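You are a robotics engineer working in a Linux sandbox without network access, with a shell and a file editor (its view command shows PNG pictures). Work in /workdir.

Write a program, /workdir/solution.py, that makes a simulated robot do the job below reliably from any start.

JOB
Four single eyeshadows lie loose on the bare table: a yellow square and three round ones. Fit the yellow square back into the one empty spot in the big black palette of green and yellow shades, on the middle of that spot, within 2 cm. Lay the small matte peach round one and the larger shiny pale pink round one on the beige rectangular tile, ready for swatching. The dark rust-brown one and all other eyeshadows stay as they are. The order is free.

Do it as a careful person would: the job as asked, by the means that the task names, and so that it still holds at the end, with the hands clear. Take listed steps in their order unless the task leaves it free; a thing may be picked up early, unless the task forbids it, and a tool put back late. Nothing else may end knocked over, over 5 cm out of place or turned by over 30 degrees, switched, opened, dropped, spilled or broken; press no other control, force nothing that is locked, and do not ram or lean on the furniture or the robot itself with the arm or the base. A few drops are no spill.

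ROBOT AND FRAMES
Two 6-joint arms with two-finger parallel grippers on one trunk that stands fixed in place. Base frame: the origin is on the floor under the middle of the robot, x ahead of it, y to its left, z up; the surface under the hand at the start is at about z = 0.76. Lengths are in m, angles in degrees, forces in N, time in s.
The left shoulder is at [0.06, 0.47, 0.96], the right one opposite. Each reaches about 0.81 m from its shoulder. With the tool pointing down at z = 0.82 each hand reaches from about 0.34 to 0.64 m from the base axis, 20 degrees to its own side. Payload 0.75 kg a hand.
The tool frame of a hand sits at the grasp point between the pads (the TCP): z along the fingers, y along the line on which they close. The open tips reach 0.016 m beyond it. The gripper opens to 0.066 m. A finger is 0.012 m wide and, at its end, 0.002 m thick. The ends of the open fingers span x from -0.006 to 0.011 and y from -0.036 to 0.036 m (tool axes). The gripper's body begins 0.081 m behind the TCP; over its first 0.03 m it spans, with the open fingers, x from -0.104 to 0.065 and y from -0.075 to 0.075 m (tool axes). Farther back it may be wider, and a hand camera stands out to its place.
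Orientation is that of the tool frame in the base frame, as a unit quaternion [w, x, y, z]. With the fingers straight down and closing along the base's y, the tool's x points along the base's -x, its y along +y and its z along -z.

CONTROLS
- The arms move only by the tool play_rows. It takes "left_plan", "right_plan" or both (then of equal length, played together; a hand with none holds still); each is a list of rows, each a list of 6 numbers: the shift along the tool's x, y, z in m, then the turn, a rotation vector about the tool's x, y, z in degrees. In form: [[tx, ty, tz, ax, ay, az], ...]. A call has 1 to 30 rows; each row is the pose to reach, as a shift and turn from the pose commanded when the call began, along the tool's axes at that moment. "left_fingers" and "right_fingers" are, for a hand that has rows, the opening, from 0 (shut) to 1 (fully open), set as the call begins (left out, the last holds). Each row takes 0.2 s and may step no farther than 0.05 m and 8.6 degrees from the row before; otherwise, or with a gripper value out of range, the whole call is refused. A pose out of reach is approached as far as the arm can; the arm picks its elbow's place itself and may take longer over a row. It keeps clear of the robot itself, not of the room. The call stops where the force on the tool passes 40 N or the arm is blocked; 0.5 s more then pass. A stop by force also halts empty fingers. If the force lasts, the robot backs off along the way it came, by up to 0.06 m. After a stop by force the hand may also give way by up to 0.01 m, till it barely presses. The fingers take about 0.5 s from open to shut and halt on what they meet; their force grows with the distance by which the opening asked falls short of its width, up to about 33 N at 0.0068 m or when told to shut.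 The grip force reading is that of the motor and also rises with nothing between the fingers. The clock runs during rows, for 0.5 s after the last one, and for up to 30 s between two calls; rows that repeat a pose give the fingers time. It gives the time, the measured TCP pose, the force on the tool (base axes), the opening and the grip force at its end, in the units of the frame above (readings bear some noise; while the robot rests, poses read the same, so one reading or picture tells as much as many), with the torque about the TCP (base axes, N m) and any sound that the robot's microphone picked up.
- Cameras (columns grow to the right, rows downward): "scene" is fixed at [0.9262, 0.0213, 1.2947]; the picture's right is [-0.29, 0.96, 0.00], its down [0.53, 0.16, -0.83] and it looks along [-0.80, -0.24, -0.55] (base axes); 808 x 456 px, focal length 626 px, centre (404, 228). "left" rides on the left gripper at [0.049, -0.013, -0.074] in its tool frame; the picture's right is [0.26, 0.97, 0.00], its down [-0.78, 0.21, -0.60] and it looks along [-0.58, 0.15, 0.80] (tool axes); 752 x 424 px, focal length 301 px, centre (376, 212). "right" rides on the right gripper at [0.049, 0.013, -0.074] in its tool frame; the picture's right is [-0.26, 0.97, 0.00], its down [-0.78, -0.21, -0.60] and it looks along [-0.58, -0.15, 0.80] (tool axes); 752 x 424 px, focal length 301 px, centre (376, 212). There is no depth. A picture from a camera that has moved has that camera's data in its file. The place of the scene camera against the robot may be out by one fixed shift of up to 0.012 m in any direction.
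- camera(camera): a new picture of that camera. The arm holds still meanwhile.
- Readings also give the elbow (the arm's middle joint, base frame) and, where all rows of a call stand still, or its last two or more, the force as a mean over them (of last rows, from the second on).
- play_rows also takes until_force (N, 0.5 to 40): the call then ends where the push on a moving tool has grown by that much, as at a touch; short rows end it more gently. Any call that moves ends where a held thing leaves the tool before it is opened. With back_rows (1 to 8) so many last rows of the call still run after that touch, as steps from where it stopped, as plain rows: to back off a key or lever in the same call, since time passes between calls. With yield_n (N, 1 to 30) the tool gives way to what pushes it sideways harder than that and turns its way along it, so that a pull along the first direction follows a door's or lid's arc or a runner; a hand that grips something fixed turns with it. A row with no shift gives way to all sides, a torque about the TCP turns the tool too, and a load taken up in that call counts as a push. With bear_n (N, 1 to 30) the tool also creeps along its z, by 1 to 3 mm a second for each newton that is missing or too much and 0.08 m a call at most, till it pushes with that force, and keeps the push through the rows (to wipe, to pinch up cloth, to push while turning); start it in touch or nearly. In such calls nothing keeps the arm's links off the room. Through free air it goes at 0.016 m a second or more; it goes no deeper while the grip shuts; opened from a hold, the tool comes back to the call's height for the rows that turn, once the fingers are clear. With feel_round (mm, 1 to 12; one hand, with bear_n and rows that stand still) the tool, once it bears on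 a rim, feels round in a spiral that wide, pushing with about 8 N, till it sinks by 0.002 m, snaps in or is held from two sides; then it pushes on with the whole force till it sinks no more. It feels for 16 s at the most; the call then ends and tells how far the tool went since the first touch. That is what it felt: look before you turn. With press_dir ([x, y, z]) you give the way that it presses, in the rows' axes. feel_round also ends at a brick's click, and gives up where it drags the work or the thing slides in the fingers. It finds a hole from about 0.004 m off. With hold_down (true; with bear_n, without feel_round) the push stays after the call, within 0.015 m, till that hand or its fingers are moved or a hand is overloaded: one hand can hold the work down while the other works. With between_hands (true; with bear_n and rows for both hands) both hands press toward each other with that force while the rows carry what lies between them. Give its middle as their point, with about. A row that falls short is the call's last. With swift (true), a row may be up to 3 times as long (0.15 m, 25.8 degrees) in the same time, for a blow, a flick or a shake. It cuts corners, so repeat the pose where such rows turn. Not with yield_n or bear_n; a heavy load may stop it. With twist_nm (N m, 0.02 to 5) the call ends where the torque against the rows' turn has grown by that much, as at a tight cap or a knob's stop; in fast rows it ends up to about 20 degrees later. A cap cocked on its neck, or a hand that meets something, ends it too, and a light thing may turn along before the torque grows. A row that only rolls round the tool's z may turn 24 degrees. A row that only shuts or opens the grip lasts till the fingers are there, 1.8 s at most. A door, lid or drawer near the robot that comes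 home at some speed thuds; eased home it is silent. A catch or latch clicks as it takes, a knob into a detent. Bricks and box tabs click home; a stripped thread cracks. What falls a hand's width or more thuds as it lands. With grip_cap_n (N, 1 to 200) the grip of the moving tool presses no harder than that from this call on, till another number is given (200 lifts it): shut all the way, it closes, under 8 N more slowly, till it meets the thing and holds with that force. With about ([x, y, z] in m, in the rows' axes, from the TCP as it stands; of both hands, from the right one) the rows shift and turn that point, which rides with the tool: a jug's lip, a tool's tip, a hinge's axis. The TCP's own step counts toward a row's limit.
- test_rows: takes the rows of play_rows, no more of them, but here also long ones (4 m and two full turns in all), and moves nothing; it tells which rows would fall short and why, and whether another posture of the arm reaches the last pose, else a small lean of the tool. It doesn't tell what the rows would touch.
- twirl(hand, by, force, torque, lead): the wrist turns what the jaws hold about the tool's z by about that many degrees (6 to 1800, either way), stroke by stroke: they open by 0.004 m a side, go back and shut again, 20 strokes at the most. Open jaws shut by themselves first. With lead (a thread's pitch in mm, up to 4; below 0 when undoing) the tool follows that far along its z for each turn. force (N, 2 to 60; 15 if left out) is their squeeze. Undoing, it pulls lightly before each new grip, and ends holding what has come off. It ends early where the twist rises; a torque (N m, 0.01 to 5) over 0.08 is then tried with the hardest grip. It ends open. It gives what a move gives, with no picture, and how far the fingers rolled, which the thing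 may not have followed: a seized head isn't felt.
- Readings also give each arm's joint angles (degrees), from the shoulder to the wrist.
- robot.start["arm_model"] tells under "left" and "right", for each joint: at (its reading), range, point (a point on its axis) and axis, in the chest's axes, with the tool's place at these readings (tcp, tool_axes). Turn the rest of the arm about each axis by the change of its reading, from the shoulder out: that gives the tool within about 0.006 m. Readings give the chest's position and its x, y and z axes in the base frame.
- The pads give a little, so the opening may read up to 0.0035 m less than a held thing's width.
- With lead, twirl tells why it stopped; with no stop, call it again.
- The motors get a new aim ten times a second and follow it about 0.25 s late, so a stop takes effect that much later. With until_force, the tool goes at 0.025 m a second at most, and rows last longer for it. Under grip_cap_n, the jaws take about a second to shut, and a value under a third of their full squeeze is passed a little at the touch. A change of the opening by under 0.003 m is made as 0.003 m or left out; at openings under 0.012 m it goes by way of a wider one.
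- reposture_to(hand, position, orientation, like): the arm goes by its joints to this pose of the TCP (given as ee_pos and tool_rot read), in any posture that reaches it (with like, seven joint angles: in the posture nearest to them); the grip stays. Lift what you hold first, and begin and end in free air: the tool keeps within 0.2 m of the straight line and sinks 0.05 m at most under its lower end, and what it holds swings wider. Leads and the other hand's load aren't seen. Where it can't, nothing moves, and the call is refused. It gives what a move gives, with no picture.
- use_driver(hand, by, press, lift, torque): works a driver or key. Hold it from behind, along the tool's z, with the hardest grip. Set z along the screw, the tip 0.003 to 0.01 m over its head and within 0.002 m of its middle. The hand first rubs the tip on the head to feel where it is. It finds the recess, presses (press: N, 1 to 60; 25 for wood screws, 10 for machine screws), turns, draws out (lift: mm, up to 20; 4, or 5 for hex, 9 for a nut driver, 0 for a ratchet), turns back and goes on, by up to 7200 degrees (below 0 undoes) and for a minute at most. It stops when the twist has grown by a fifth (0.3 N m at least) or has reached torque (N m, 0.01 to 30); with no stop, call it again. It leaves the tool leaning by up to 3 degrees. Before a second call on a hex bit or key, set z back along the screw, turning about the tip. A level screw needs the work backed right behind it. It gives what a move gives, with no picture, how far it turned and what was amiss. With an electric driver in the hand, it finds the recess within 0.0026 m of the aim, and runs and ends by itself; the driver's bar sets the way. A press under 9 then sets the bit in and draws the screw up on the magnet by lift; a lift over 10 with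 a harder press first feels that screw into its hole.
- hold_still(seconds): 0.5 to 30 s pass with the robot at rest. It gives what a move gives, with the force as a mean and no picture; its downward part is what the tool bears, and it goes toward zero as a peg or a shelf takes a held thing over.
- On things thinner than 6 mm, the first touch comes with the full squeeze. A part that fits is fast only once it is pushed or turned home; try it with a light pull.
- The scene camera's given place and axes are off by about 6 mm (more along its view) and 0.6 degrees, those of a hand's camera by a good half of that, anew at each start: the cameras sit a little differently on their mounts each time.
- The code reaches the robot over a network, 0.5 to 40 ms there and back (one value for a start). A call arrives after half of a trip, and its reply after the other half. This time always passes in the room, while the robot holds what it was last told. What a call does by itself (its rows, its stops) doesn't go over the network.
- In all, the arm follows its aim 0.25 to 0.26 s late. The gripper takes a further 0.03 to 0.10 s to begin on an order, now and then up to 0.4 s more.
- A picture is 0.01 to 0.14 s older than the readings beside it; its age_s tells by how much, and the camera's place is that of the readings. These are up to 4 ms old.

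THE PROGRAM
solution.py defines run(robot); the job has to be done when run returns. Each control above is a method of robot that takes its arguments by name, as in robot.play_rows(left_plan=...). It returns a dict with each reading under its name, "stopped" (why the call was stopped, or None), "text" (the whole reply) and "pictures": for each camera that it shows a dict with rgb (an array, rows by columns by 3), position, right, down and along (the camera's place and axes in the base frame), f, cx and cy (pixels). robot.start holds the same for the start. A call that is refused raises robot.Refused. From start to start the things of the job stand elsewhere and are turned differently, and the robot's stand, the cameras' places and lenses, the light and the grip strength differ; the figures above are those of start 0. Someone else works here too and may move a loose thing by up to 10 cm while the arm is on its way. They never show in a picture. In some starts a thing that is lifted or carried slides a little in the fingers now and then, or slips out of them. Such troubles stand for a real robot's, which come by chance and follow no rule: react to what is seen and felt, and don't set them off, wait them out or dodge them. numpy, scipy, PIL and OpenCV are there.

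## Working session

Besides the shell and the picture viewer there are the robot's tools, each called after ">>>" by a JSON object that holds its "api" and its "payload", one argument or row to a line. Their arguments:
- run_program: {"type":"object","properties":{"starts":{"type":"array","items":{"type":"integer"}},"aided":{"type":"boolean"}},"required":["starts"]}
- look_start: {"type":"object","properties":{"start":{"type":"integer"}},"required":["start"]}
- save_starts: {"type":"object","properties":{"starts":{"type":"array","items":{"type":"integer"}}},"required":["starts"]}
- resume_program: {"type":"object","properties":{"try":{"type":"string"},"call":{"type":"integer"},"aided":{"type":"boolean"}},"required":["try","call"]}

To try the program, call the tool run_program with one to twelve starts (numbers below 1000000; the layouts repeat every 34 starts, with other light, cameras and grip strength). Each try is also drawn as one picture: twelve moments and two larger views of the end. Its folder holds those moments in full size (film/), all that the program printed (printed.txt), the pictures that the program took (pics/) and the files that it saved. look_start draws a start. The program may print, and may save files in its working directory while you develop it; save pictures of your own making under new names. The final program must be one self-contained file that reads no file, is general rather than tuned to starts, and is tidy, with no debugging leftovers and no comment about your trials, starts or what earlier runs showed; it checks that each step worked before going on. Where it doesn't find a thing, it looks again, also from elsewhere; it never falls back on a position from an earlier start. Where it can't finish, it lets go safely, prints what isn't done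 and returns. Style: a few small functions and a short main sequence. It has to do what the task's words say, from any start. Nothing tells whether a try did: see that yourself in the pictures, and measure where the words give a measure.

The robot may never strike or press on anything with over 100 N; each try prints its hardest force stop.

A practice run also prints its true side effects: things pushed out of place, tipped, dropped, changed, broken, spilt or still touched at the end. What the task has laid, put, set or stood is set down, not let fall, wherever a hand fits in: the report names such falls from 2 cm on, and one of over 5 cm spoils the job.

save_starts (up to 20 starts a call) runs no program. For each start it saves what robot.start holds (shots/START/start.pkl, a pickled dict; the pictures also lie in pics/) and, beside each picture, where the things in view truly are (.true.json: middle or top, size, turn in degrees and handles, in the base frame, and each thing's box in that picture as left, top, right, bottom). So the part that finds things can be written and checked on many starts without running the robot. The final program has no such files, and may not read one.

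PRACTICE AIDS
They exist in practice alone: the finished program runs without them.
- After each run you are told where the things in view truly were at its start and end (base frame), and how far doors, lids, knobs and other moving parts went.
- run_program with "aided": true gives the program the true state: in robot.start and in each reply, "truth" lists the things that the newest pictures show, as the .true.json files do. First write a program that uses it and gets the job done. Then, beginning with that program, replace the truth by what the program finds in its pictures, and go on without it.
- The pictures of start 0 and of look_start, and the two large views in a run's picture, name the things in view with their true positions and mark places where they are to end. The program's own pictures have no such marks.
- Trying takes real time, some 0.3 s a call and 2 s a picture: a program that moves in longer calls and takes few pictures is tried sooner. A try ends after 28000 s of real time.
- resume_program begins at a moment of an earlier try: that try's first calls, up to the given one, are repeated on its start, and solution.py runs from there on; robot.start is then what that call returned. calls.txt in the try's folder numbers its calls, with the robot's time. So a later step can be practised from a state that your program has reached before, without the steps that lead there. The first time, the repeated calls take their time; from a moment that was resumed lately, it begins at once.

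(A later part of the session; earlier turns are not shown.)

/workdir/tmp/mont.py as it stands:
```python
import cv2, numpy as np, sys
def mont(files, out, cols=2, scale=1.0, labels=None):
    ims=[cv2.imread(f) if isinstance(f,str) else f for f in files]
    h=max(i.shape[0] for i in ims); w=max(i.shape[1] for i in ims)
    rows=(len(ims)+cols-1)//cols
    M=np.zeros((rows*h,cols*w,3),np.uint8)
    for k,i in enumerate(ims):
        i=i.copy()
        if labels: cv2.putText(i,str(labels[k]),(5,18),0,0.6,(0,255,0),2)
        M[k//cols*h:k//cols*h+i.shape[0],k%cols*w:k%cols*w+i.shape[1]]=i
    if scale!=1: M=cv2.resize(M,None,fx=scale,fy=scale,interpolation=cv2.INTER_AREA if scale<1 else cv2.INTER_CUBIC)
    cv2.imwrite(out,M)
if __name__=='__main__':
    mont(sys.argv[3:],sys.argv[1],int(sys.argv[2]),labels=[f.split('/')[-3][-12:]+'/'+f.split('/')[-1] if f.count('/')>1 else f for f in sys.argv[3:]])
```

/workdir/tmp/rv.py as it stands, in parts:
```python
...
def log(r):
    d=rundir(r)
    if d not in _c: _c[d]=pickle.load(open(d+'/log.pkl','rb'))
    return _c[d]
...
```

```bash
cd /workdir && cat -n src/main.py | sed -n 470,930p; cat src/debug.py; cat tmp/rv.py
```

```text
   470	            raise Setback("out of reach")
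   471	        self.heading, self.lean, axes = heading, lean, hand_axes(heading, lean)
   472	        shift = tip - axes @ TIP - self.offset - self.tcp
   473	        swing = turn_between(self.tool, self.tilt_at(tip).T @ axes)
   474	        count = int(max(length(shift) / step, length(swing) / 0.08)) + 1
   475	        path = [self.joints]
   476	        for part in np.arange(1, count + 1) / count:
   477	            path.append(self.inverse(self.tcp + part * shift, turn(part * swing) @ self.tool, path[-1]))
   478	        lead = FRICTION * np.clip(np.diff(path, axis=0) * count / np.radians(0.1), -1, 1)
   479	        commands = list(path[1:] + self.sag + lead)
   480	        self.play(commands + commands[-1:], opening)
   481	        if not touching:
   482	            self.sag += 0.4 * (path[-1] - self.joints)
   483	        note("move", self.side, tip, np.degrees([heading, lean]), "err", 1e3 * (self.tip - tip), "w", self.opening)
   484	
   485	    def set_fingers(self, opening):
   486	        self.play([self.command] * 5, opening)
   487	        note("fingers", self.side, opening, self.opening)
   488	
   489	    def study_fingers(self, view):
   490	        """Each picture votes for the places of the camera from which the fingers' edges fit it."""
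   491	        shade = np.log(cv2.GaussianBlur(view.rgb.mean(2), (0, 0), 1.0) + 20)
   492	        for start, end, outward in finger_edges(self.opening):
   493	            points = self.tcp + np.linspace(start, end, 10) @ self.tool.T
   494	            ends = view.project(points[[0, -1]])
   495	            across = direction(bearing(ends[1] - ends[0]) + np.pi / 2)
   496	            across *= 1.5 * np.sign(across @ (view.project(points[0] + 0.001 * self.tool @ outward) - ends[0]))
   497	            pixels = view.project(points - (self.MOUNTS @ self.tool.T)[:, None])
   498	            rise = sample(shade, pixels + across) - sample(shade, pixels - across)
   499	            self.mount_votes += np.tanh(rise / 0.25).clip(-0.2, 1).sum(1)
   500	
   501	    def look(self, past_pan=False):
   502	        view = View(self.robot.camera(camera=self.side)["pictures"][self.side])
   503	        if self.opening > 2 * RADIUS + 0.006:
   504	            self.study_fingers(view)
   505	        weights = np.exp((self.mount_votes - self.mount_votes.max()) / 2)
   506	        mount = self.tool @ (weights @ self.MOUNTS) / weights.sum()
   507	        tilt = self.tilt_at(self.tcp)
   508	        view.position = self.tcp + self.offset + tilt @ (view.position + mount - self.tcp)
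   509	        view.axes, view.pivot = tilt @ view.axes, self.tip
   510	        for part in FINGER_PARTS:
   511	            for side in (-1, 1):
   512	                view.hide(self.tip + (part + [0, self.opening / 2, 0]) * [1, side, 1] @ self.axes.T, 2)
   513	        if past_pan:
   514	            view.hide(self.tip + HELD_PAN @ self.axes.T, 2)
   515	        note("look", self.side, view, 1e3 * self.tool.T @ mount)
   516	        return view
   517	
   518	    def rise(self, z, opening=None):
   519	        self.move(np.r_[self.tip[:2], z], self.heading, self.lean, opening)
   520	
   521	    def travel(self, tip, heading, lean=0.0):
   522	        """Takes the empty hand there, wide open, over whatever lies on the table."""
   523	        if self.tip[2] < TABLE + 0.035:
   524	            self.rise(TABLE + 0.04)
   525	        self.move(tip, heading, lean, FULL_OPENING, step=0.035)
   526	
   527	    def touch_down(self, xy, z):
   528	        """Lowers the hand till it stays behind its command, as it does when it rests on something."""
   529	        for depth in (0.006, 0.010, 0.014):
   530	            self.move(np.r_[xy, z - depth], self.heading, self.lean, step=0.005, touching=True)
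   531	            if self.tip[2] > z - depth + 0.004:
   532	                return
   533	        raise Setback("nothing under the hand")
   534	
   535	    @property
   536	    def holding(self):
   537	        return self.gripping and 0.02 < self.opening < 0.03
   538	
   539	    def park(self):
   540	        place = np.array([0.32, 0.62 * np.sign(self.shoulder[1]), TABLE + 0.22])
   541	        if length(self.tip - place) > 0.03:
   542	            self.travel(place, 0.0)
   543	
   544	
   545	# ---------------------------------------------------------------- the job
   546	
   547	class Table:
   548	    """The arms, and what lies loose in front of the palettes, as last seen."""
   549	
   550	    PLACES = np.mgrid[0.24:0.47:0.01, -0.46:0.22:0.01].reshape(2, -1).T
   551	
   552	    def __init__(self, robot):
   553	        self.robot = robot
   554	        self.arms = [Arm(robot, side) for side in ("right", "left")]
   555	        self.things, self.front, self.hollow, self.gap, self.rust_limit = [], None, None, None, None
   556	
   557	    def take(self, arm):
   558	        """Gives this arm the table to itself."""
   559	        for other in self.arms:
   560	            if other is not arm:
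   561	                other.park()
   562	        return arm
   563	
   564	    def nearest(self, place):
   565	        return self.take(min(self.arms, key=lambda arm: arm.distance(place)))
   566	
   567	    def enter(self, view):
   568	        """Adds what this picture shows."""
   569	        if self.front is None:
   570	            self.front, self.hollow = find_palette(view) or (None, None)
   571	        self.things += [thing for thing in spot(view, WORK_AREA) if all(
   572	            thing.kind != known.kind or length(thing.xy - known.xy) > 0.025 for known in self.things)]
   573	        self.things = [thing for thing in self.things if thing.xy[0] < (self.front or np.inf)]
   574	        shades = sorted(pan.paleness for pan in self.of_kind("round"))
   575	        if self.rust_limit is None and len(shades) == 3:
   576	            self.rust_limit = (shades[0] + shades[1]) / 2
   577	        note("survey", view, self.front, self.hollow, self.things)
   578	
   579	    def survey(self):
   580	        self.take(None)
   581	        self.things = []
   582	        self.enter(View(self.robot.camera(camera="scene")["pictures"]["scene"]))
   583	
   584	    def search(self, finder, name):
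   585	        """What the finder makes of the things seen, with looks by the hands' cameras till that is something."""
   586	        for place in np.array([[0.40, -0.36], [0.28, -0.36], [0.28, -0.12], [0.40, -0.12], [0.40, 0.12], [0.28, 0.12]]):
   587	            if self.front and finder():
   588	                break
   589	            arm = self.nearest(place)
   590	            arm.move(np.r_[place, TABLE + 0.16], 0.0, opening=FULL_OPENING)
   591	            self.enter(arm.look())
   592	        if not (self.front and finder()):
   593	            raise Setback(name + " was not found")
   594	        return finder()[0]
   595	
   596	    def of_kind(self, kind):
   597	        return [thing for thing in self.things if thing.kind == kind]
   598	
   599	    def pale_rounds(self):
   600	        pale = [pan for pan in self.of_kind("round") if pan.paleness > (self.rust_limit or np.inf)]
   601	        return sorted(pale, key=lambda pan: pan.paleness)
   602	
   603	    def clearance(self, places, pan=None):
   604	        """How far these places are from the palettes and from all loose things but this pan."""
   605	        gaps = [box_distance(places, thing.xy, thing.yaw, TILE_SIZE / 2) if thing.kind == "tile"
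   606	                else length(places - thing.xy) - 1.2 * RADIUS for thing in self.things if thing is not pan]
   607	        return np.min(gaps + [self.front - 0.012 - places[..., 0]], axis=0)
   608	
   609	
   610	def recognise(view, table, pan):
   611	    """This pan in a hand's picture, told by its shape, its colour and how its neighbours lie."""
   612	    seen = spot(view, around(pan.xy, 0.15))
   613	    others = [thing for thing in table.things if thing is not pan]
   614	
   615	    def support(candidate):
   616	        shift = candidate.xy - pan.xy
   617	        return sum(a.kind == b.kind and length(a.xy - b.xy - shift) < 0.012 for a in seen for b in others) - length(shift)
   618	
   619	    found = max((thing for thing in seen if thing.kind == pan.kind and length(thing.xy - pan.xy) < 0.05),
   620	                key=support, default=None)
   621	    note("recognise", pan, seen)
   622	    if found is None:
   623	        raise Setback("the pan is not where it was")
   624	    rust_near = any(thing.kind == "round" and length(thing.xy - pan.xy) < 0.08 for thing in others)
   625	    if pan.kind == "round" and found.paleness < (0.5 if rust_near and support(found) < 0 else 0.38):
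   626	        raise Setback("that may be the rust pan")
   627	    return found
   628	
   629	
   630	def measure(arm, view, pose, square):
   631	    """The pose of a pan on the table, near this one; corrects the arm by its outline."""
   632	    traced = trace(view, around(pose[:2], 0.032), PAN_TOP, square, 0.6)
   633	    fitted, correction = fit_pans(view, [pan for pan in traced if length(pan[:2] - pose[:2]) < 0.012][:1], square, PAN_TOP)
   634	    note("measure", pose, fitted, correction)
   635	    if not len(fitted):
   636	        raise Setback("the pan is not where it was")
   637	    arm.correct(correction)
   638	    return fitted[0]
   639	
   640	
   641	def choose_heading(arm, table, pan):
   642	    """The heading at which the fingers have room beside the pan and the arm needs little lean."""
   643	    facing = arm.facing(pan.xy)
   644	    turns = np.arange(-6, 7) * np.pi / 12
   645	    if pan.kind == "square":
   646	        turns = wrap(pan.yaw - facing + np.array([0, np.pi / 2]), np.pi)
   647	
   648	    def cost(heading):
   649	        corners = np.array([[x, y * (GRIP_OPENING / 2 + 0.003)] for x in (-0.006, 0.006) for y in (-1, 1)])
   650	        free = table.clearance(pan.xy + corners @ turn([0, 0, -heading])[:2, :2], pan).min()
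   651	        return abs(heading - facing) + 6 * arm.lean_for(np.r_[pan.xy, TABLE - 0.01], heading) - 300 * min(free, 0.006)
   652	
   653	    return min(facing + turns, key=cost)
   654	
   655	
   656	def pick_up(arm, table, pan, lean=0.0):
   657	    """Closes in on a loose pan picture by picture, grips it by its sides and lifts it."""
   658	    square, heading = pan.kind == "square", choose_heading(arm, table, pan)
   659	    arm.travel(np.r_[pan.xy, TABLE + 0.07], heading, lean)
   660	    view = arm.look()
   661	    found = recognise(view, table, pan)
   662	    fitted, correction = fit_pans(view, [*found.xy, found.yaw], square, PAN_TOP)
   663	    arm.correct(correction)
   664	    pose, lead = fitted[0] if len(fitted) else np.r_[found.xy, found.yaw], np.zeros(2)
   665	    for height in (0.03, 0.012, 0.012, 0.012):
   666	        heading += wrap(pose[2] - heading, np.pi / 2) * square
   667	        arm.move(np.r_[pose[:2] + lead, TABLE + height], heading, lean, GRIP_OPENING)
   668	        pose = measure(arm, arm.look(), pose, square)
   669	        if height < 0.02:
   670	            aim = pose[:2] + 0.008 * np.sin(arm.lean) * direction(heading)
   671	            arm.touch_down(aim + lead, TABLE + 0.005 * np.sin(arm.lean))
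   672	            miss = measure(arm, arm.look(), pose, square)[:2] - pose[:2] + aim - arm.tip[:2]
   673	            note("under", 1e3 * miss @ direction(heading), 1e3 * miss @ direction(heading + np.pi / 2), arm.tip[2])
   674	            if abs(miss @ direction(heading)) < 0.0025 and length(miss) < 0.006:
   675	                break
   676	            lead += 0.7 * miss.clip(-0.004, 0.004)
   677	    else:
   678	        raise Setback("the fingers did not come down beside the pan")
   679	    arm.set_fingers(0)
   680	    arm.rise(CARRY)
   681	    table.things.remove(pan)
   682	    if not arm.holding:
   683	        raise Setback("the pan was not gripped")
   684	
   685	
   686	def carry(arm, table, goal, heading):
   687	    """Carries the pan low, by the way that leads over the least of the other things."""
   688	    start, parts = arm.tip[:2], np.linspace(0, 1, 25)[:, None, None]
   689	    corners = np.r_[[(start + goal) / 2], table.PLACES[arm.distance(table.PLACES) < max(arm.distance(goal), 0.55)]]
   690	    cost = sum(length(corners - end) * (1 + 8 * np.mean(table.clearance(end + parts * (corners - end)) < 0.025, 0))
   691	               for end in (start, goal))
   692	    if cost.min() < cost[0] - 0.05:
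   693	        corner = corners[cost.argmin()]
   694	        arm.move(np.r_[corner, CARRY], (arm.heading + heading) / 2, arm.lean)
   695	    arm.move(np.r_[goal, CARRY], heading, arm.lean)
   696	    if not arm.holding:
   697	        raise Setback("the pan has slipped out")
   698	
   699	
   700	def let_go(arm):
   701	    arm.set_fingers(2 * RADIUS + 0.008)
   702	    arm.rise(TABLE + 0.04)
   703	
   704	
   705	def set_aside(arm, table, near):
   706	    """Sets the held pan down on bare table, close to this place."""
   707	    places = table.PLACES[(table.clearance(table.PLACES) > 0.04) & (arm.distance(table.PLACES) < 0.57)]
   708	    arm.rise(CARRY)
   709	    while len(places):
   710	        place = places[length(places - near).argmin()]
   711	        carry(arm, table, place, arm.facing(place))
   712	        rgb, seen, _ = arm.look(True).plan(around(place, 0.035), PAN_TOP, 0.002)
   713	        note("aside", place, np.mean(warmth(rgb)[seen] > 70))
   714	        if np.mean(warmth(rgb)[seen] > 70) < 0.02:
   715	            arm.touch_down(place, TABLE)
   716	            return let_go(arm)
   717	        places = places[length(places - place) > 0.06]
   718	    raise Setback("no room to set the pan down")
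   719	
   720	
   721	# ---------------------------------------------------------------- the square
   722	
   723	@dataclass
   724	class Gap:
   725	    """The empty spot and the round pans about it, in the reckoning that the arm had there."""
   726	    pose: np.ndarray
   727	    pans: np.ndarray
   728	    tilt: np.ndarray
   729	    offset: np.ndarray
   730	
   731	
   732	def map_gap(arm, guess):
   733	    """Looks over the palette with the empty hand till it has seen the whole rim of the gap."""
   734	    for place in guess + np.array([[0, 0], [0, 0.04], [0, -0.04], [-0.03, 0], [0.04, 0], [0.08, 0]]):
   735	        for height, ahead in ((0.06, -0.015), (0.035, -0.005), (0.045, 0.01)):
   736	            arm.travel(np.r_[place + [ahead, 0], PALETTE_TOP + height], 0.0)
   737	            view = arm.look()
   738	            pans, correction = palette_pans(view, place)
   739	            arm.correct(correction)
   740	            pose = find_gap(view, pans)
   741	            note("gap", pose, pans, correction)
   742	            if pose is None:
   743	                break
   744	            if height < 0.05 and ringed(pose, pans):
   745	                pose[2] = arm.facing(pose) + wrap(pose[2] - arm.facing(pose), np.pi / 2)
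   746	                return Gap(pose, pans, arm.tilt.copy(), arm.offset.copy())
   747	            place = pose[:2]
   748	    raise Setback("no empty spot was found in the palette")
   749	
   750	
   751	def sight_gap(arm, gap):
   752	    """Takes a picture and lines it and the arm's reckoning up with the pans about the gap."""
   753	    view = arm.look()
   754	    pans, correction = palette_pans(view, gap.pose[:2])
   755	    shifts = np.array([min(gap.pans[:, :2] - pan[:2], key=length) for pan in pans]).reshape(-1, 2)
   756	    shifts = shifts[length(shifts) < 0.01]
   757	    note("sight", len(pans), len(shifts), correction, np.median(shifts, 0), shifts.std(0))
   758	    if len(shifts) < 2 or np.median(length(shifts - np.median(shifts, 0))) > 0.001:
   759	        raise Setback("the pans about the gap are not as they were")
   760	    arm.correct(correction)
   761	    arm.offset[:2] += np.median(shifts, 0)
   762	    view.position[:2] += np.median(shifts, 0)
   763	    return view
   764	
   765	
   766	def square_near(view, centre, heading):
   767	    """The middle of the square's top, its yaw and its tilt, wherever it is held or lies near this centre."""
   768	    for along in (0, 0.004, -0.004, 0.008, -0.008):
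   769	        probe = copy(view)
   770	        probe.pivot = centre + np.r_[along * direction(heading), 0]
   771	        fitted, tilt = fit_pans(probe, [*probe.pivot[:2], heading], True, centre[2], (0.05, 0.05, 0.002))
   772	        note("square", along, fitted, tilt)
   773	        if len(fitted):
   774	            top = view.position + view.axes @ probe.axes.T @ (np.r_[fitted[0, :2], centre[2]] - probe.position)
   775	            return top, fitted[0, 2], length(tilt[:2])
   776	    raise Setback("the square is not to be seen")
   777	
   778	
   779	def lower_into_gap(arm, gap):
   780	    """Steers the held square till it is clear of all its neighbours and just over them, and lets go."""
   781	    for step in range(10):
   782	        top, yaw, tilt = square_near(sight_gap(arm, gap), arm.tip + [0, 0, PAN_HEIGHT], arm.heading)
   783	        free, height = room(top[:2], yaw, gap.pans), top[2] - PAN_HEIGHT - PALETTE_TOP
   784	        note("held", 1e3 * (top - arm.tip), "off", 1e3 * (top[:2] - gap.pose[:2]), np.degrees(yaw - gap.pose[2]), "free", 1e3 * free, "h", 1e3 * height)
   785	        if height < 0.003 + 0.0002 * step and free > 0.0012 - 0.0001 * step:
   786	            break
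   787	        goal = np.r_[gap.pose[:2], PALETTE_TOP + PAN_HEIGHT + (0.0015 if step else 0.006)]
   788	        heading = bearing(-arm.axes[:, 0]) + wrap(gap.pose[2] - yaw, np.pi / 2)
   789	        arm.move(arm.tip + goal - top, heading, arm.lean, step=0.005)
   790	    let_go(arm)
   791	
   792	
   793	def square_in_palette(arm, gap):
   794	    """The square's pose in the palette and whether it lies on the floor of the gap, or None."""
   795	    arm.tilt, arm.offset = gap.tilt.copy(), gap.offset.copy()
   796	    arm.travel(np.r_[gap.pose[:2] - [0.01, 0], PALETTE_TOP + 0.04], gap.pose[2])
   797	    view = sight_gap(arm, gap)
   798	    for pose in trace(view, around(gap.pose[:2] - [0.02, 0], 0.065), PALETTE_TOP + 0.002, True, 0.7):
   799	        red, green, blue = np.median(view.plan(around(pose[:2], 0.008), PALETTE_TOP, 0.001)[0], (0, 1))
   800	        note("candidate", pose, red, green, blue)
   801	        if red > 0.9 * green > blue and pose[0] < gap.pose[0] + 0.03:
   802	            top, yaw, tilt = square_near(view, np.r_[pose[:2], PALETTE_TOP + 0.002], pose[2])
   803	            note("seated", 1e3 * (top[:2] - gap.pose[:2]), np.degrees(yaw - gap.pose[2]), 1e3 * (top[2] - PALETTE_TOP), tilt)
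   804	            return np.r_[top[:2], yaw], length(top[:2] - gap.pose[:2]) < 0.005 and top[2] + RADIUS * tilt < PALETTE_TOP + 0.002
   805	    return None
   806	
   807	
   808	def fit_square(table):
   809	    """One attempt at the square; tells whether it lies in the gap."""
   810	    arm = table.nearest(table.search(lambda: [table.hollow], "the palette"))
   811	    if table.gap is None:
   812	        table.gap = map_gap(arm, table.hollow)
   813	    gap = table.gap
   814	    if table.of_kind("square") or not square_in_palette(arm, gap):
   815	        pan = table.search(lambda: table.of_kind("square"), "the yellow square")
   816	        pick_up(table.take(arm), table, pan, arm.lean_for(np.r_[gap.pose[:2], TABLE], gap.pose[2]))
   817	        arm.tilt, arm.offset = gap.tilt.copy(), gap.offset.copy()
   818	        carry(arm, table, gap.pose[:2], gap.pose[2])
   819	        lower_into_gap(arm, gap)
   820	    found = square_in_palette(arm, gap)
   821	    return bool(found and found[1])
   822	
   823	
   824	# ---------------------------------------------------------------- the round ones
   825	
   826	def inspect_tile(arm, tile):
   827	    """The tile as this hand sees it, and the places on it of the pans that lie there."""
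   828	    arm.travel(np.r_[tile.xy + 0.01 * direction(arm.facing(tile.xy)), TABLE + 0.09], arm.facing(tile.xy))
   829	    view = arm.look()
   830	    seen = match_tile(view, tile)
   831	    if seen is None:
   832	        raise Setback("the tile is not where it was")
   833	    pans = trace(view, around(seen.xy, 0.08), TILE_TOP + PAN_HEIGHT, False, 0.45)[:, :2]
   834	    pans = (pans - seen.xy) @ turn([0, 0, seen.yaw])[:2, :2]
   835	    note("laid", pans)
   836	    return seen, pans[box_distance(pans, 0, 0, TILE_SIZE / 2) < -0.008]
   837	
   838	
   839	def lay_on_tile(arm, table, tile, laid):
   840	    """Sets the held pan down on the tile, away from the one that may lie there."""
   841	    places = np.array([[x, y] for x in (0.02, -0.02, 0.028, -0.028) for y in (0, 0.013, -0.013)])
   842	    place = max(places, key=lambda place: min([0.038, *length(laid - place)]))
   843	
   844	    def slot():
   845	        return tile.xy + turn([0, 0, tile.yaw])[:2, :2] @ place
   846	
   847	    carry(arm, table, slot(), arm.facing(slot()))
   848	    for lower in (lambda: arm.move(np.r_[slot(), TILE_TOP + 0.009], arm.heading, arm.lean),
   849	                  lambda: arm.touch_down(slot(), TILE_TOP), lambda: None):
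   850	        tile = match_tile(arm.look(True), tile)
   851	        if tile is None:
   852	            raise Setback("the tile is not where it was")
   853	        lower()
   854	    if length(arm.tip[:2] - slot()) > 0.008:
   855	        raise Setback("the pan is not over its place on the tile")
   856	    let_go(arm)
   857	
   858	
   859	def lay_round(table):
   860	    """One attempt at a round pan; tells whether both lie on the tile already."""
   861	    tile = table.search(lambda: table.of_kind("tile"), "the tile")
   862	
   863	    def lean(arm, *things):
   864	        return max(arm.lean_for(np.r_[thing.xy, TABLE - 0.015], arm.facing(thing.xy)) for thing in things)
   865	
   866	    def best(*things):
   867	        return min(table.arms, key=lambda arm: (lean(arm, *things), arm.distance(things[0].xy)))
   868	
   869	    arm = table.take(best(*table.pale_rounds()[:1], tile))
   870	    seen, laid = inspect_tile(arm, tile)
   871	    if len(laid) >= 2:
   872	        return True
   873	    pan = table.search(table.pale_rounds, "a pale round pan")
   874	    if lean(arm, pan, tile) > max(np.radians(14), lean(best(pan), pan) + 0.05, lean(best(tile), tile) + 0.05):
   875	        arm = table.take(best(pan))
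   876	        pick_up(arm, table, pan)
   877	        set_aside(arm, table, np.array([0.28, 0.0]))
   878	    else:
   879	        pick_up(table.take(arm), table, pan, lean(arm, pan, tile))
   880	        lay_on_tile(arm, table, seen, laid)
   881	    return False
   882	
   883	
   884	# ---------------------------------------------------------------- the sequence
   885	
   886	def recover(table):
   887	    """After a setback: sets down what is held and gets the hands off the table."""
   888	    for arm in table.arms:
   889	        if arm.holding:
   890	            with suppress(Setback):
   891	                set_aside(arm, table, arm.tip[:2])
   892	        if arm.tip[2] < TABLE + 0.06:
   893	            with suppress(Setback):
   894	                arm.rise(TABLE + 0.06, GRIP_OPENING if arm.gripping else None)
   895	
   896	
   897	def persist(step, table, attempts):
   898	    for _ in range(attempts):
   899	        try:
   900	            table.survey()
   901	            if step(table):
   902	                return True
   903	        except Setback as setback:
   904	            print("Setback:", setback)
   905	            note("SETBACK", setback)
   906	            recover(table)
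   907	    return False
   908	
   909	
   910	def run(robot):
   911	    table = Table(robot)
   912	    square, rounds = persist(fit_square, table, 6), persist(lay_round, table, 10)
   913	    table.take(None)
   914	    print("Done." if square and rounds else f"Not done: {square} {rounds}")


# ======== debug wrapper
import pickle as _pickle, traceback as _tb, sys as _sys
np.set_printoptions(precision=4, suppress=True, linewidth=250)
_LOG, _TXT = [], []
def _short(a):
    if isinstance(a, View): return "view"
    if isinstance(a, Thing): return "%s(%.4f,%.4f,%.0f,%.2f)" % (a.kind, *a.xy, np.degrees(a.yaw), a.paleness)
    if isinstance(a, (list, tuple)): return "[" + " ".join(_short(x) for x in a) + "]"
    if isinstance(a, np.ndarray) and a.ndim == 2 and len(a) > 2: return "<%d>" % len(a)
    if isinstance(a, float): return "%.4f" % a
    return str(a)
def note(*args):
    _TXT.append("%3d %6.1f " % (_R.n, _R.clock) + " ".join(_short(a) for a in args))
    _LOG.append(("note", _R.n, [dict(position=a.position.copy(), axes=a.axes.copy(), pivot=a.pivot.copy(), free=np.packbits(a.free)) if isinstance(a, View) else _short(a) if isinstance(a, (Thing, list)) else a for a in args]))
class _Rec:
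    def __init__(s, robot): s._r, s.start, s.Refused, s.n, s.clock = robot, robot.start, robot.Refused, 0, 0.0
    def __getattr__(s, name):
        def call(**kw):
            r = getattr(s._r, name)(**kw); s.n += 1; s.clock = r.get("clock", s.clock)
            _LOG.append((name, s.n, kw, {k: ({c: {x: y for x, y in p.items() if x != "rgb"} for c, p in v.items()} if k == "pictures" else v) for k, v in r.items()}))
            if r.get("stopped"): note("STOP", r["stopped"], r["text"][:300].replace("\n", " | "))
            for t in r.get("truth") or []:
                for key in ("light lemon matte", "round peach matte", "salmon metallic", "swatch tile"):
                    if key in t["name"]: _TXT.append("           truth %s %s %s" % (key[-12:], t.get("centre"), t.get("yaw")))
            return r
        return call
_run = run
def run(robot):
    global _R
    _R = _Rec(robot)
    try: _run(_R)
    except Exception: print(_tb.format_exc()[-900:])
    finally:
        open("log.txt", "w").write("\n".join(_TXT) + "\n"); _pickle.dump(_LOG, open("log.pkl", "wb"))
import sys,pickle,json,glob; sys.path[:0]=['/workdir/tmp','/workdir/src']
import numpy as np, cv2
import main
from main import *
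from mont import mont
np.set_printoptions(precision=4,suppress=True,linewidth=200)
def rundir(r): return r if '/' in r else glob.glob(f'/workdir/runs/{r}*')[0]
_c={}
def log(r):
    d=rundir(r)
    if d not in _c: _c[d]=pickle.load(open(d+'/log.pkl','rb'))
    return _c[d]
def view(r,n,final=True):
    """the view of call n; poses as they were when look() returned"""
    L=log(r); d=rundir(r)
    e=next(e for e in L if e[0]=='camera' and e[1]==n); cam=e[2]['camera']
    p=dict(e[3]['pictures'][cam]); p['rgb']=cv2.imread([f for f in sorted(glob.glob(f'{d}/pics/*.png')) if '/000_' not in f][[x[1] for x in L if x[0]=='camera'].index(n)])[...,::-1]
    v=View(p)
    for e in L:
        if e[0]=='note' and e[1]==n and e[2][0]=='look':
            q=e[2][2]; v.position,v.axes,v.pivot=q['position'].copy(),q['axes'].copy(),q['pivot'].copy()
            v.free=np.unpackbits(q['free'])[:v.free.size].reshape(v.free.shape)
    return v
def notes(r,n): return [e[2] for e in log(r) if e[0]=='note' and e[1]==n]
def show(v):
    im=v.rgb.astype(np.uint8)[...,::-1].copy()
    cv2.drawContours(im,cv2.findContours(v.free.copy(),cv2.RETR_LIST,1)[0],-1,(255,0,255),1); return im
if __name__=='__main__':
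    a=sys.argv[1:]; r=None; ims=[]; lab=[]
    for x in a:
        if 'start' in x: r=x
        else: ims.append(show(view(r,int(x)))); lab.append(f'{r} {x}')
    mont(ims,'/workdir/tmp/a.png',2,labels=lab)
```

```bash
cd /workdir && cat runs/006_start3/log.txt | cut -c1-220 | grep -v "^ *[0-9]* *[0-9.]* trace" | head -120; ls runs/006_start3; cat tmp/truth.py tmp/mont.py
```

```text
           truth  lemon matte [0.303, -0.309, 0.762] -141.0
           truth  peach matte [0.299, -0.078, 0.762] 3.0
           truth swatch tile [0.402, -0.124, 0.763] -130.0
           truth mon metallic [0.334, -0.369, 0.762] -44.0
  1    2.3 move right [ 0.32 -0.62  0.98] [0. 0.] err [ 0.5279  0.5324 -0.4995] w 0.0660
           truth  lemon matte [0.303, -0.309, 0.762] -141.0
           truth  peach matte [0.299, -0.078, 0.762] 3.0
           truth swatch tile [0.402, -0.124, 0.763] -130.0
           truth mon metallic [0.334, -0.369, 0.762] -44.0
  2    6.9 move left [0.32 0.62 0.98] [0. 0.] err [-3.3685 -1.9799 -7.2928] w 0.0660
           truth  lemon matte [0.303, -0.309, 0.762] -141.0
           truth  peach matte [0.299, -0.078, 0.762] 3.0
           truth swatch tile [0.402, -0.124, 0.763] -130.0
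           truth mon metallic [0.334, -0.369, 0.762] -44.0
  3    6.9 survey view 0.4780 [ 0.516 -0.296] [round(0.2830,-0.0685,3,0.65) tile(0.3862,-0.1160,139,1.00) round(0.2948,-0.2027,-34,0.36) square(0.2868,-0.3031,39,0.56) round(0.3180,-0.3640,6,0.57)]
           truth  lemon matte [0.303, -0.309, 0.762] -141.0
           truth  peach matte [0.299, -0.078, 0.762] 3.0
           truth swatch tile [0.402, -0.124, 0.763] -130.0
           truth mon metallic [0.334, -0.369, 0.762] -44.0
  4   10.6 move right [ 0.501  -0.296   0.8275] [0. 0.] err [-2.2283 -0.8956 -1.7992] w 0.0660
           truth  lemon matte [0.303, -0.309, 0.762] -141.0
           truth  peach matte [0.299, -0.078, 0.762] 3.0
           truth swatch tile [0.402, -0.124, 0.763] -130.0
           truth mon metallic [0.334, -0.369, 0.762] -44.0
  5   10.6 look right view [-0.12    1.2237 -5.5986]
  5   10.6 gap [ 0.5297 -0.2969 -0.0873] <11> [-0.112  -0.0441 -0.0013]
           truth  lemon matte [0.303, -0.309, 0.762] -141.0
           truth  peach matte [0.299, -0.078, 0.762] 3.0
           truth swatch tile [0.402, -0.124, 0.763] -130.0
           truth mon metallic [0.334, -0.369, 0.762] -44.0
  6   12.5 move right [ 0.5247 -0.2969  0.8025] [0. 0.] err [-0.7037 -1.6183 -0.4141] w 0.0660
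           truth  lemon matte [0.303, -0.309, 0.762] -141.0
           truth  peach matte [0.299, -0.078, 0.762] 3.0
           truth swatch tile [0.402, -0.124, 0.763] -130.0
           truth mon metallic [0.334, -0.369, 0.762] -44.0
  7   12.5 look right view [-0.1463  1.2263 -5.7032]
  7   12.5 gap [ 0.5335 -0.2954 -0.0873] <12> [-0.0068  0.0067 -0.0024]
           truth  lemon matte [0.303, -0.309, 0.762] -141.0
           truth  peach matte [0.299, -0.078, 0.762] 3.0
           truth swatch tile [0.402, -0.124, 0.763] -130.0
           truth mon metallic [0.334, -0.369, 0.762] -44.0
  8   15.9 move right [ 0.2868 -0.3031  0.83  ] [38.7211  0.    ] err [ 1.7837 -0.0587  3.3873] w 0.0660
           truth  lemon matte [0.303, -0.309, 0.762] -141.0
           truth  peach matte [0.299, -0.078, 0.762] 3.0
           truth swatch tile [0.402, -0.124, 0.763] -130.0
           truth mon metallic [0.334, -0.369, 0.762] -44.0
  9   15.9 look right view [ 0.0072  1.2305 -5.6551]
  9   15.9 recognise square(0.2868,-0.3031,39,0.56) [square(0.3038,-0.3042,33,0.55) round(0.3288,-0.3666,16,0.66)]
           truth  lemon matte [0.303, -0.309, 0.762] -141.0
           truth  peach matte [0.299, -0.078, 0.762] 3.0
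           truth swatch tile [0.402, -0.124, 0.763] -130.0
           truth mon metallic [0.334, -0.369, 0.762] -44.0
 10   17.5 move right [ 0.3045 -0.3033  0.79  ] [33.0905  0.    ] err [ 2.724  -0.363  -0.3402] w 0.0420
           truth  lemon matte [0.303, -0.309, 0.762] -141.0
           truth  peach matte [0.299, -0.078, 0.762] 3.0
           truth swatch tile [0.402, -0.124, 0.763] -130.0
           truth mon metallic [0.334, -0.369, 0.762] -44.0
 11   17.5 look right view [ 0.0006  1.2284 -5.535 ]
 11   17.5 measure [ 0.3045 -0.3033  0.5775] [[ 0.3061 -0.3043  0.5656]] [0.0091 0.0037 0.0012]
           truth  lemon matte [0.303, -0.309, 0.762] -141.0
           truth  peach matte [0.299, -0.078, 0.762] 3.0
           truth swatch tile [0.402, -0.124, 0.763] -130.0
           truth mon metallic [0.334, -0.369, 0.762] -44.0
 12   18.8 move right [ 0.3061 -0.3043  0.772 ] [32.4085  0.    ] err [-0.8458 -0.8334 -1.1049] w 0.0420
           truth  lemon matte [0.303, -0.309, 0.762] -141.0
           truth  peach matte [0.299, -0.078, 0.762] 3.0
           truth swatch tile [0.402, -0.124, 0.763] -130.0
           truth mon metallic [0.334, -0.369, 0.762] -44.0
 13   18.8 look right view [-0.0016  1.2072 -5.4952]
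 13   18.8 measure [ 0.3061 -0.3043  0.5656] [[ 0.3064 -0.3056  0.5576]] [0.0057 0.0059 0.0005]
           truth  lemon matte [0.303, -0.309, 0.762] -141.0
           truth  peach matte [0.299, -0.078, 0.762] 3.0
           truth swatch tile [0.402, -0.124, 0.763] -130.0
           truth mon metallic [0.334, -0.369, 0.762] -44.0
 14   20.6 move right [ 0.3064 -0.3056  0.754 ] [32.4085  0.    ] err [-1.3634 -0.6671  6.3923] w 0.0416
           truth  lemon matte [0.303, -0.309, 0.762] -141.0
           truth  peach matte [0.299, -0.078, 0.762] 3.0
           truth swatch tile [0.402, -0.124, 0.763] -130.0
           truth mon metallic [0.334, -0.369, 0.762] -44.0
 15   20.6 look right view [-0.0113  1.1422 -5.4704]
 15   20.6 measure [ 0.3064 -0.3056  0.5576] [[ 0.3067 -0.3066  0.5588]] [0.0025 0.0011 0.0004]
 15   20.6 under 1.2230 -1.1361 0.7608
 16   22.2 STOP stopped in row 1 (right hand): the force on the tool passed its limit at 45 N (the readings are from after the stop); the commanded pose is now the measured one clock: 22.2 | left_ee_pos: [0.3181, 0.6198,
           truth  lemon matte [0.307, -0.314, 0.762] -141.0
           truth  peach matte [0.299, -0.078, 0.762] 3.0
           truth swatch tile [0.402, -0.124, 0.763] -130.0
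           truth mon metallic [0.334, -0.369, 0.762] -44.0
 16   22.2 SETBACK stopped in row 1 (right hand): the force on the tool passed its limit at 45 N (the readings are from after the stop); the commanded pose is now the measured one
           truth  lemon matte [0.307, -0.314, 0.762] -141.0
           truth  peach matte [0.299, -0.078, 0.762] 3.0
           truth swatch tile [0.402, -0.124, 0.763] -130.0
           truth mon metallic [0.334, -0.369, 0.762] -44.0
 17   23.4 move right [ 0.3095 -0.312   0.786 ] [32.4085  0.    ] err [-0.3691  0.7182  0.4948] w 0.0292
           truth  lemon matte [0.307, -0.314, 0.762] -141.0
           truth  peach matte [0.299, -0.078, 0.762] 3.0
           truth swatch tile [0.402, -0.124, 0.763] -130.0
           truth mon metallic [0.334, -0.369, 0.762] -44.0
 18   24.5 move right [ 0.35  -0.31   0.786] [28.8782  0.    ] err [-1.9146 -0.5144 -3.8035] w 0.0292
           truth  lemon matte [0.307, -0.314, 0.762] -141.0
           truth  peach matte [0.299, -0.078, 0.762] 3.0
           truth swatch tile [0.402, -0.124, 0.763] -130.0
           truth mon metallic [0.334, -0.369, 0.762] -44.0
 19   24.5 look right view [-0.0113  1.1422 -5.4704]
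 19   24.5 aside [ 0.35 -0.31] 0.0941
           truth  lemon matte [0.307, -0.314, 0.762] -141.0
           truth  peach matte [0.299, -0.078, 0.762] 3.0
           truth swatch tile [0.402, -0.124, 0.763] -130.0
           truth mon metallic [0.334, -0.369, 0.762] -44.0
 20   25.9 move right [ 0.33  -0.25   0.786] [39.1633  0.    ] err [-2.122  -0.5618 -2.6043] w 0.0292
           truth  lemon matte [0.307, -0.314, 0.762] -141.0
           truth  peach matte [0.299, -0.078, 0.762] 3.0
           truth swatch tile [0.402, -0.124, 0.763] -130.0
           truth mon metallic [0.334, -0.369, 0.762] -44.0
 21   25.9 look right view [-0.0113  1.1422 -5.4704]
 21   25.9 aside [ 0.33 -0.25] 0.0076
           truth  lemon matte [0.307, -0.314, 0.762] -141.0
           truth  peach matte [0.299, -0.078, 0.762] 3.0
           truth swatch tile [0.402, -0.124, 0.763] -130.0
           truth mon metallic [0.334, -0.369, 0.762] -44.0
 22   27.9 move right [ 0.33  -0.25   0.754] [39.1633  0.    ] err [-1.5042 -1.618   6.9947] w 0.0288
calls.txt
film
film.png
log.pkl
log.txt
pics
printed.txt
solution.py
import json,pickle,numpy as np
N={'yellow':'square light lemon matte eyeshadow','gap':'gap among the yellow eyeshadows','peach':'round peach matte eyeshadow','pink':'round salmon metallic eyeshadow','rust':'round dusty rust matte eyeshadow','tile':'swatch tile'}
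def truth(s):
    T={}
    for c in ['scene','right','left']:
        for t in json.load(open(f'/workdir/shots/{s}/pics/000_{c}.true.json'))['things']: T[t['name']]=t
    return {k:T.get(n) for k,n in N.items()},T
def start(s): return pickle.load(open(f'/workdir/shots/{s}/start.pkl','rb'))
import cv2
def proj(p,P):
    d=np.asarray(P,float)-p['position']; z=d@p['along']
    return np.stack([p['cx']+p['f']*(d@p['right'])/z,p['cy']+p['f']*(d@p['down'])/z],-1)
def ortho(p,x0,x1,y0,y1,z,res=0.001,interp=cv2.INTER_CUBIC):
    xs=np.arange(x1,x0,-res); ys=np.arange(y1,y0,-res)
    X,Y=np.meshgrid(xs,ys,indexing='ij')
    uv=proj(p,np.stack([X,Y,np.full_like(X,z)],-1)).astype(np.float32)
    return cv2.remap(p['rgb'],uv[...,0],uv[...,1],interp)
import cv2, numpy as np, sys
def mont(files, out, cols=2, scale=1.0, labels=None):
    ims=[cv2.imread(f) if isinstance(f,str) else f for f in files]
    h=max(i.shape[0] for i in ims); w=max(i.shape[1] for i in ims)
    rows=(len(ims)+cols-1)//cols
    M=np.zeros((rows*h,cols*w,3),np.uint8)
    for k,i in enumerate(ims):
        i=i.copy()
        if labels: cv2.putText(i,str(labels[k]),(5,18),0,0.6,(0,255,0),2)
        M[k//cols*h:k//cols*h+i.shape[0],k%cols*w:k%cols*w+i.shape[1]]=i
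    if scale!=1: M=cv2.resize(M,None,fx=scale,fy=scale,interpolation=cv2.INTER_AREA if scale<1 else cv2.INTER_CUBIC)
    cv2.imwrite(out,M)
if __name__=='__main__':
    mont(sys.argv[3:],sys.argv[1],int(sys.argv[2]),labels=[f.split('/')[-3][-12:]+'/'+f.split('/')[-1] if f.count('/')>1 else f for f in sys.argv[3:]])
```

```bash
cd /workdir && cat > tmp/fz.py <<'E'
import sys; sys.path[:0]=['/workdir/tmp','/workdir/src']
from rv import *
r=sys.argv[1]; a,b=int(sys.argv[2]),int(sys.argv[3])
for e in log(r):
    if e[0]=='play_rows' and a<=e[1]<=b:
        s='right' if 'right_plan' in e[2] else 'left'
        q=e[3]
        print(e[1],s,'pos',np.array(q[s+'_ee_pos']),'F',np.array(q[s+'_ft_force']),'T',np.array(q[s+'_ft_torque']),'w',q[s+'_width'],'g',q[s+'_gripper_force'],'rows',len(e[2][s+'_plan']),e[2].get(s+'_fingers'),(q['stopped'] or '')[:50])
E
python tmp/fz.py 006_start3 8 75; grep -v truth runs/006_start3/log.txt | grep -v " trace " | sed -n '/ 30 /,$p' | cut -c1-200 | head -120
```

```text
 30   39.7 move right [ 0.3078 -0.3084  0.79  ] [32.9929  0.    ] err [ 2.5596  0.0459 -0.2335] w 0.0416
 31   39.7 look right view [ 0.0009  1.2244 -5.5212]
 31   39.7 measure [ 0.3078 -0.3084  0.5758] [[ 0.31   -0.3095  0.5701]] [0.0028 0.0043 0.0002]
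 32   40.9 move right [ 0.31   -0.3095  0.772 ] [32.6638  0.    ] err [-1.3488 -0.3724 -1.0915] w 0.0416
 33   40.9 look right view [-0.004   1.2229 -5.5485]
 33   40.9 measure [ 0.31   -0.3095  0.5701] [[ 0.3101 -0.311   0.5644]] [0.0003 0.0055 0.0004]
 34   42.7 move right [ 0.3101 -0.311   0.754 ] [32.6638  0.    ] err [-0.1349 -0.3415  6.0764] w 0.0412
 35   42.7 look right view [-0.016   1.2071 -5.5088]
 35   42.7 measure [ 0.3101 -0.311   0.5644] [[ 0.3113 -0.3118  0.5642]] [0.0042 0.0011 0.0002]
 35   42.7 under 0.8910 -1.1577 0.7603
 36   45.5 fingers right 0 0.0252
 37   46.7 move right [ 0.3147 -0.3174  0.786 ] [32.6638  0.    ] err [ 1.6504 -0.4833  2.7751] w 0.0250
 38   49.2 move right [ 0.5335 -0.2954  0.786 ] [-5.  0.] err [-1.7686 -0.2159 -4.5133] w 0.0250
 39   49.2 look right view [-0.016   1.2071 -5.5088]
 39   49.2 sight 8 7 [-0.0021  0.0011  0.0006] [-0.0004  0.    ] [0.0001 0.0001]
 39   49.2 square 0 [[ 0.5323 -0.2956 -0.0818]] [ 0.0084 -0.0226  0.0005]
 39   49.2 held [ 1.0378 -0.0333  3.0151] off [-1.1669 -0.2273] 0.3113 free 0.4355 h 14.0623
 40   50.8 move right [ 0.5325 -0.2953  0.774 ] [-5.2664  0.    ] err [-1.6595 -0.0706 -4.3391] w 0.0250
 41   50.8 look right view [-0.016   1.2071 -5.5088]
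 41   50.8 sight 7 6 [0.0014 0.0008 0.    ] [-0.0005  0.0006] [0.0002 0.0003]
 41   50.8 square 0 [[ 0.5313 -0.2951 -0.0846]] [-0.0047 -0.0157  0.0002]
 41   50.8 held [ 0.9756 -0.2177  3.3206] off [-2.1733  0.3024] 0.1543 free -0.6201 h 2.0052
 42   52.1 move right [ 0.5325 -0.2952  0.7692] [-5.3025  0.    ] err [ 0.5948  0.8005 -0.895 ] w 0.0250
 43   52.1 look right view [-0.016   1.2071 -5.5088]
 43   52.1 sight 7 6 [-0.0004 -0.0007  0.0002] [0.0003 0.0001] [0.0002 0.0002]
 43   52.1 square 0 [[ 0.5341 -0.2946 -0.091 ]] [-0.0115 -0.0136  0.0002]
 43   52.1 held [ 0.6598 -0.2512  3.2585] off [0.5633 0.8244] -0.2155 free 0.8745 h 0.7682
 44   53.3 move right [ 0.5328 -0.2951  0.7692] [-5.2625  0.    ] err [-0.8112 -0.7384 -1.4316] w 0.0250
 45   53.3 look right view [-0.016   1.2071 -5.5088]
 45   53.3 sight 7 6 [ 0.0011  0.0006 -0.    ] [-0.0002  0.0003] [0.0002 0.0003]
 45   53.3 square 0 [[ 0.5325 -0.2959 -0.0855]] [-0.0022 -0.0159  0.0002]
 45   53.3 held [ 0.6903 -0.3902  3.2687] off [-1.0217 -0.5598] 0.0990 free 0.5977 h 0.0769
 46   54.5 move right [ 0.5328 -0.295   0.7692] [-5.3676  0.    ] err [-0.5939 -0.8254 -0.8231] w 0.0250
 47   54.5 look right view [-0.016   1.2071 -5.5088]
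 47   54.5 sight 8 7 [-0.0004  0.0013  0.0001] [ 0.0001 -0.0001] [0.0002 0.0003]
 47   54.5 square 0 [[ 0.533  -0.2961 -0.0856]] [ 0.0002 -0.0173  0.0003]
 47   54.5 held [ 0.6901 -0.2409  3.1937] off [-0.4656 -0.7394] 0.0939 free 0.8009 h 0.7141
 48   56.4 fingers right 0.0340 0.0340
 49   57.6 move right [ 0.5337 -0.2948  0.8   ] [-5.3676  0.    ] err [-0.4616  0.4066 -0.3793] w 0.0340
 50   58.5 move right [ 0.5235 -0.2954  0.8075] [-5.  0.] err [-0.3911  0.477  -0.3145] w 0.0660
 51   58.5 look right view [-0.0003  1.2301 -5.5551]
 51   58.5 sight 12 12 [ 0.0007 -0.0024 -0.0004] [0.0001 0.0001] [0.0001 0.0001]
 51   58.5 candidate [ 0.533  -0.2929  1.4661] 231.26074 225.60156 118.359375
 51   58.5 square 0 [[ 0.5352 -0.2928  1.4881]] [-0.014  -0.0078  0.0034]
 51   58.5 seated [1.6731 2.6427] 90.2633 -1.3889 0.0160
 52   62.7 move right [ 0.32 -0.62  0.98] [0. 0.] err [-1.3765  2.8276  5.2982] w 0.0660
 53   62.7 survey view 0.4780 [ 0.516 -0.296] [round(0.2830,-0.0685,3,0.65) tile(0.3863,-0.1161,139,1.00) round(0.2948,-0.2027,-34,0.36) round(0.3180,-0.3640,-2,0.57)]
 54   67.2 move right [ 0.3931 -0.1087  0.85  ] [47.3174  0.    ] err [-1.1835 -0.8059 -3.3036] w 0.0660
 55   67.2 look right view [-0.0009  1.2265 -5.5416]
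 55   67.2 tile 1697.6255 tile(0.4003,-0.1201,135,1.00) 1417 838 1.0000 0.0000
 55   67.2 laid []
 56   69.8 move right [ 0.318 -0.364  0.83 ] [22.3276  0.    ] err [1.6534 0.3977 3.2984] w 0.0660
 57   69.8 look right view [-0.      1.2307 -5.5467]
 57   69.8 recognise round(0.3180,-0.3640,-2,0.57) [round(0.3365,-0.3655,24,0.68)]
 58   71.4 move right [ 0.3364 -0.3645  0.79  ] [22.3276  0.    ] err [ 1.9296  0.417  -0.7596] w 0.0418
 59   71.4 look right view [-0.      1.2308 -5.5448]
 59   71.4 measure [ 0.3364 -0.3645  0.4237] [[ 0.3373 -0.3654  0.    ]] [0.0132 0.0056 0.002 ]
 60   72.5 move right [ 0.3373 -0.3654  0.772 ] [22.3276  0.    ] err [-1.6596 -0.9573 -0.338 ] w 0.0418
 61   72.5 look right view [-0.      1.2308 -5.5408]
 61   72.5 measure [ 0.3373 -0.3654  0.    ] [[ 0.3374 -0.3671  0.    ]] [0.0053 0.0068 0.0008]
 62   74.2 move right [ 0.3374 -0.3671  0.754 ] [22.3276  0.    ] err [-0.1592  0.1309  5.054 ] w 0.0416
 63   74.2 look right view [-0.      1.2308 -5.5427]
 63   74.2 measure [ 0.3374 -0.3671  0.    ] [[ 0.3384 -0.3682  0.    ]] [ 0.003  -0.0016  0.001 ]
 63   74.2 under 0.5907 -1.5392 0.7601
 64   77.7 fingers right 0 0.0248
 65   78.9 move right [ 0.3409 -0.3723  0.786 ] [22.3276  0.    ] err [1.9824 1.3441 3.0583] w 0.0248Traceback (most recent call last):
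  File "/workdir/tmp/fz.py", line 4, in <module>
    for e in log(r):
             ~~~^^^
  File "/workdir/tmp/rv.py", line 11, in log
    if d not in _c: _c[d]=pickle.load(open(d+'/log.pkl','rb'))
                          ~~~~~~~~~~~^^^^^^^^^^^^^^^^^^^^^^^^^
EOFError: Ran out of input
```

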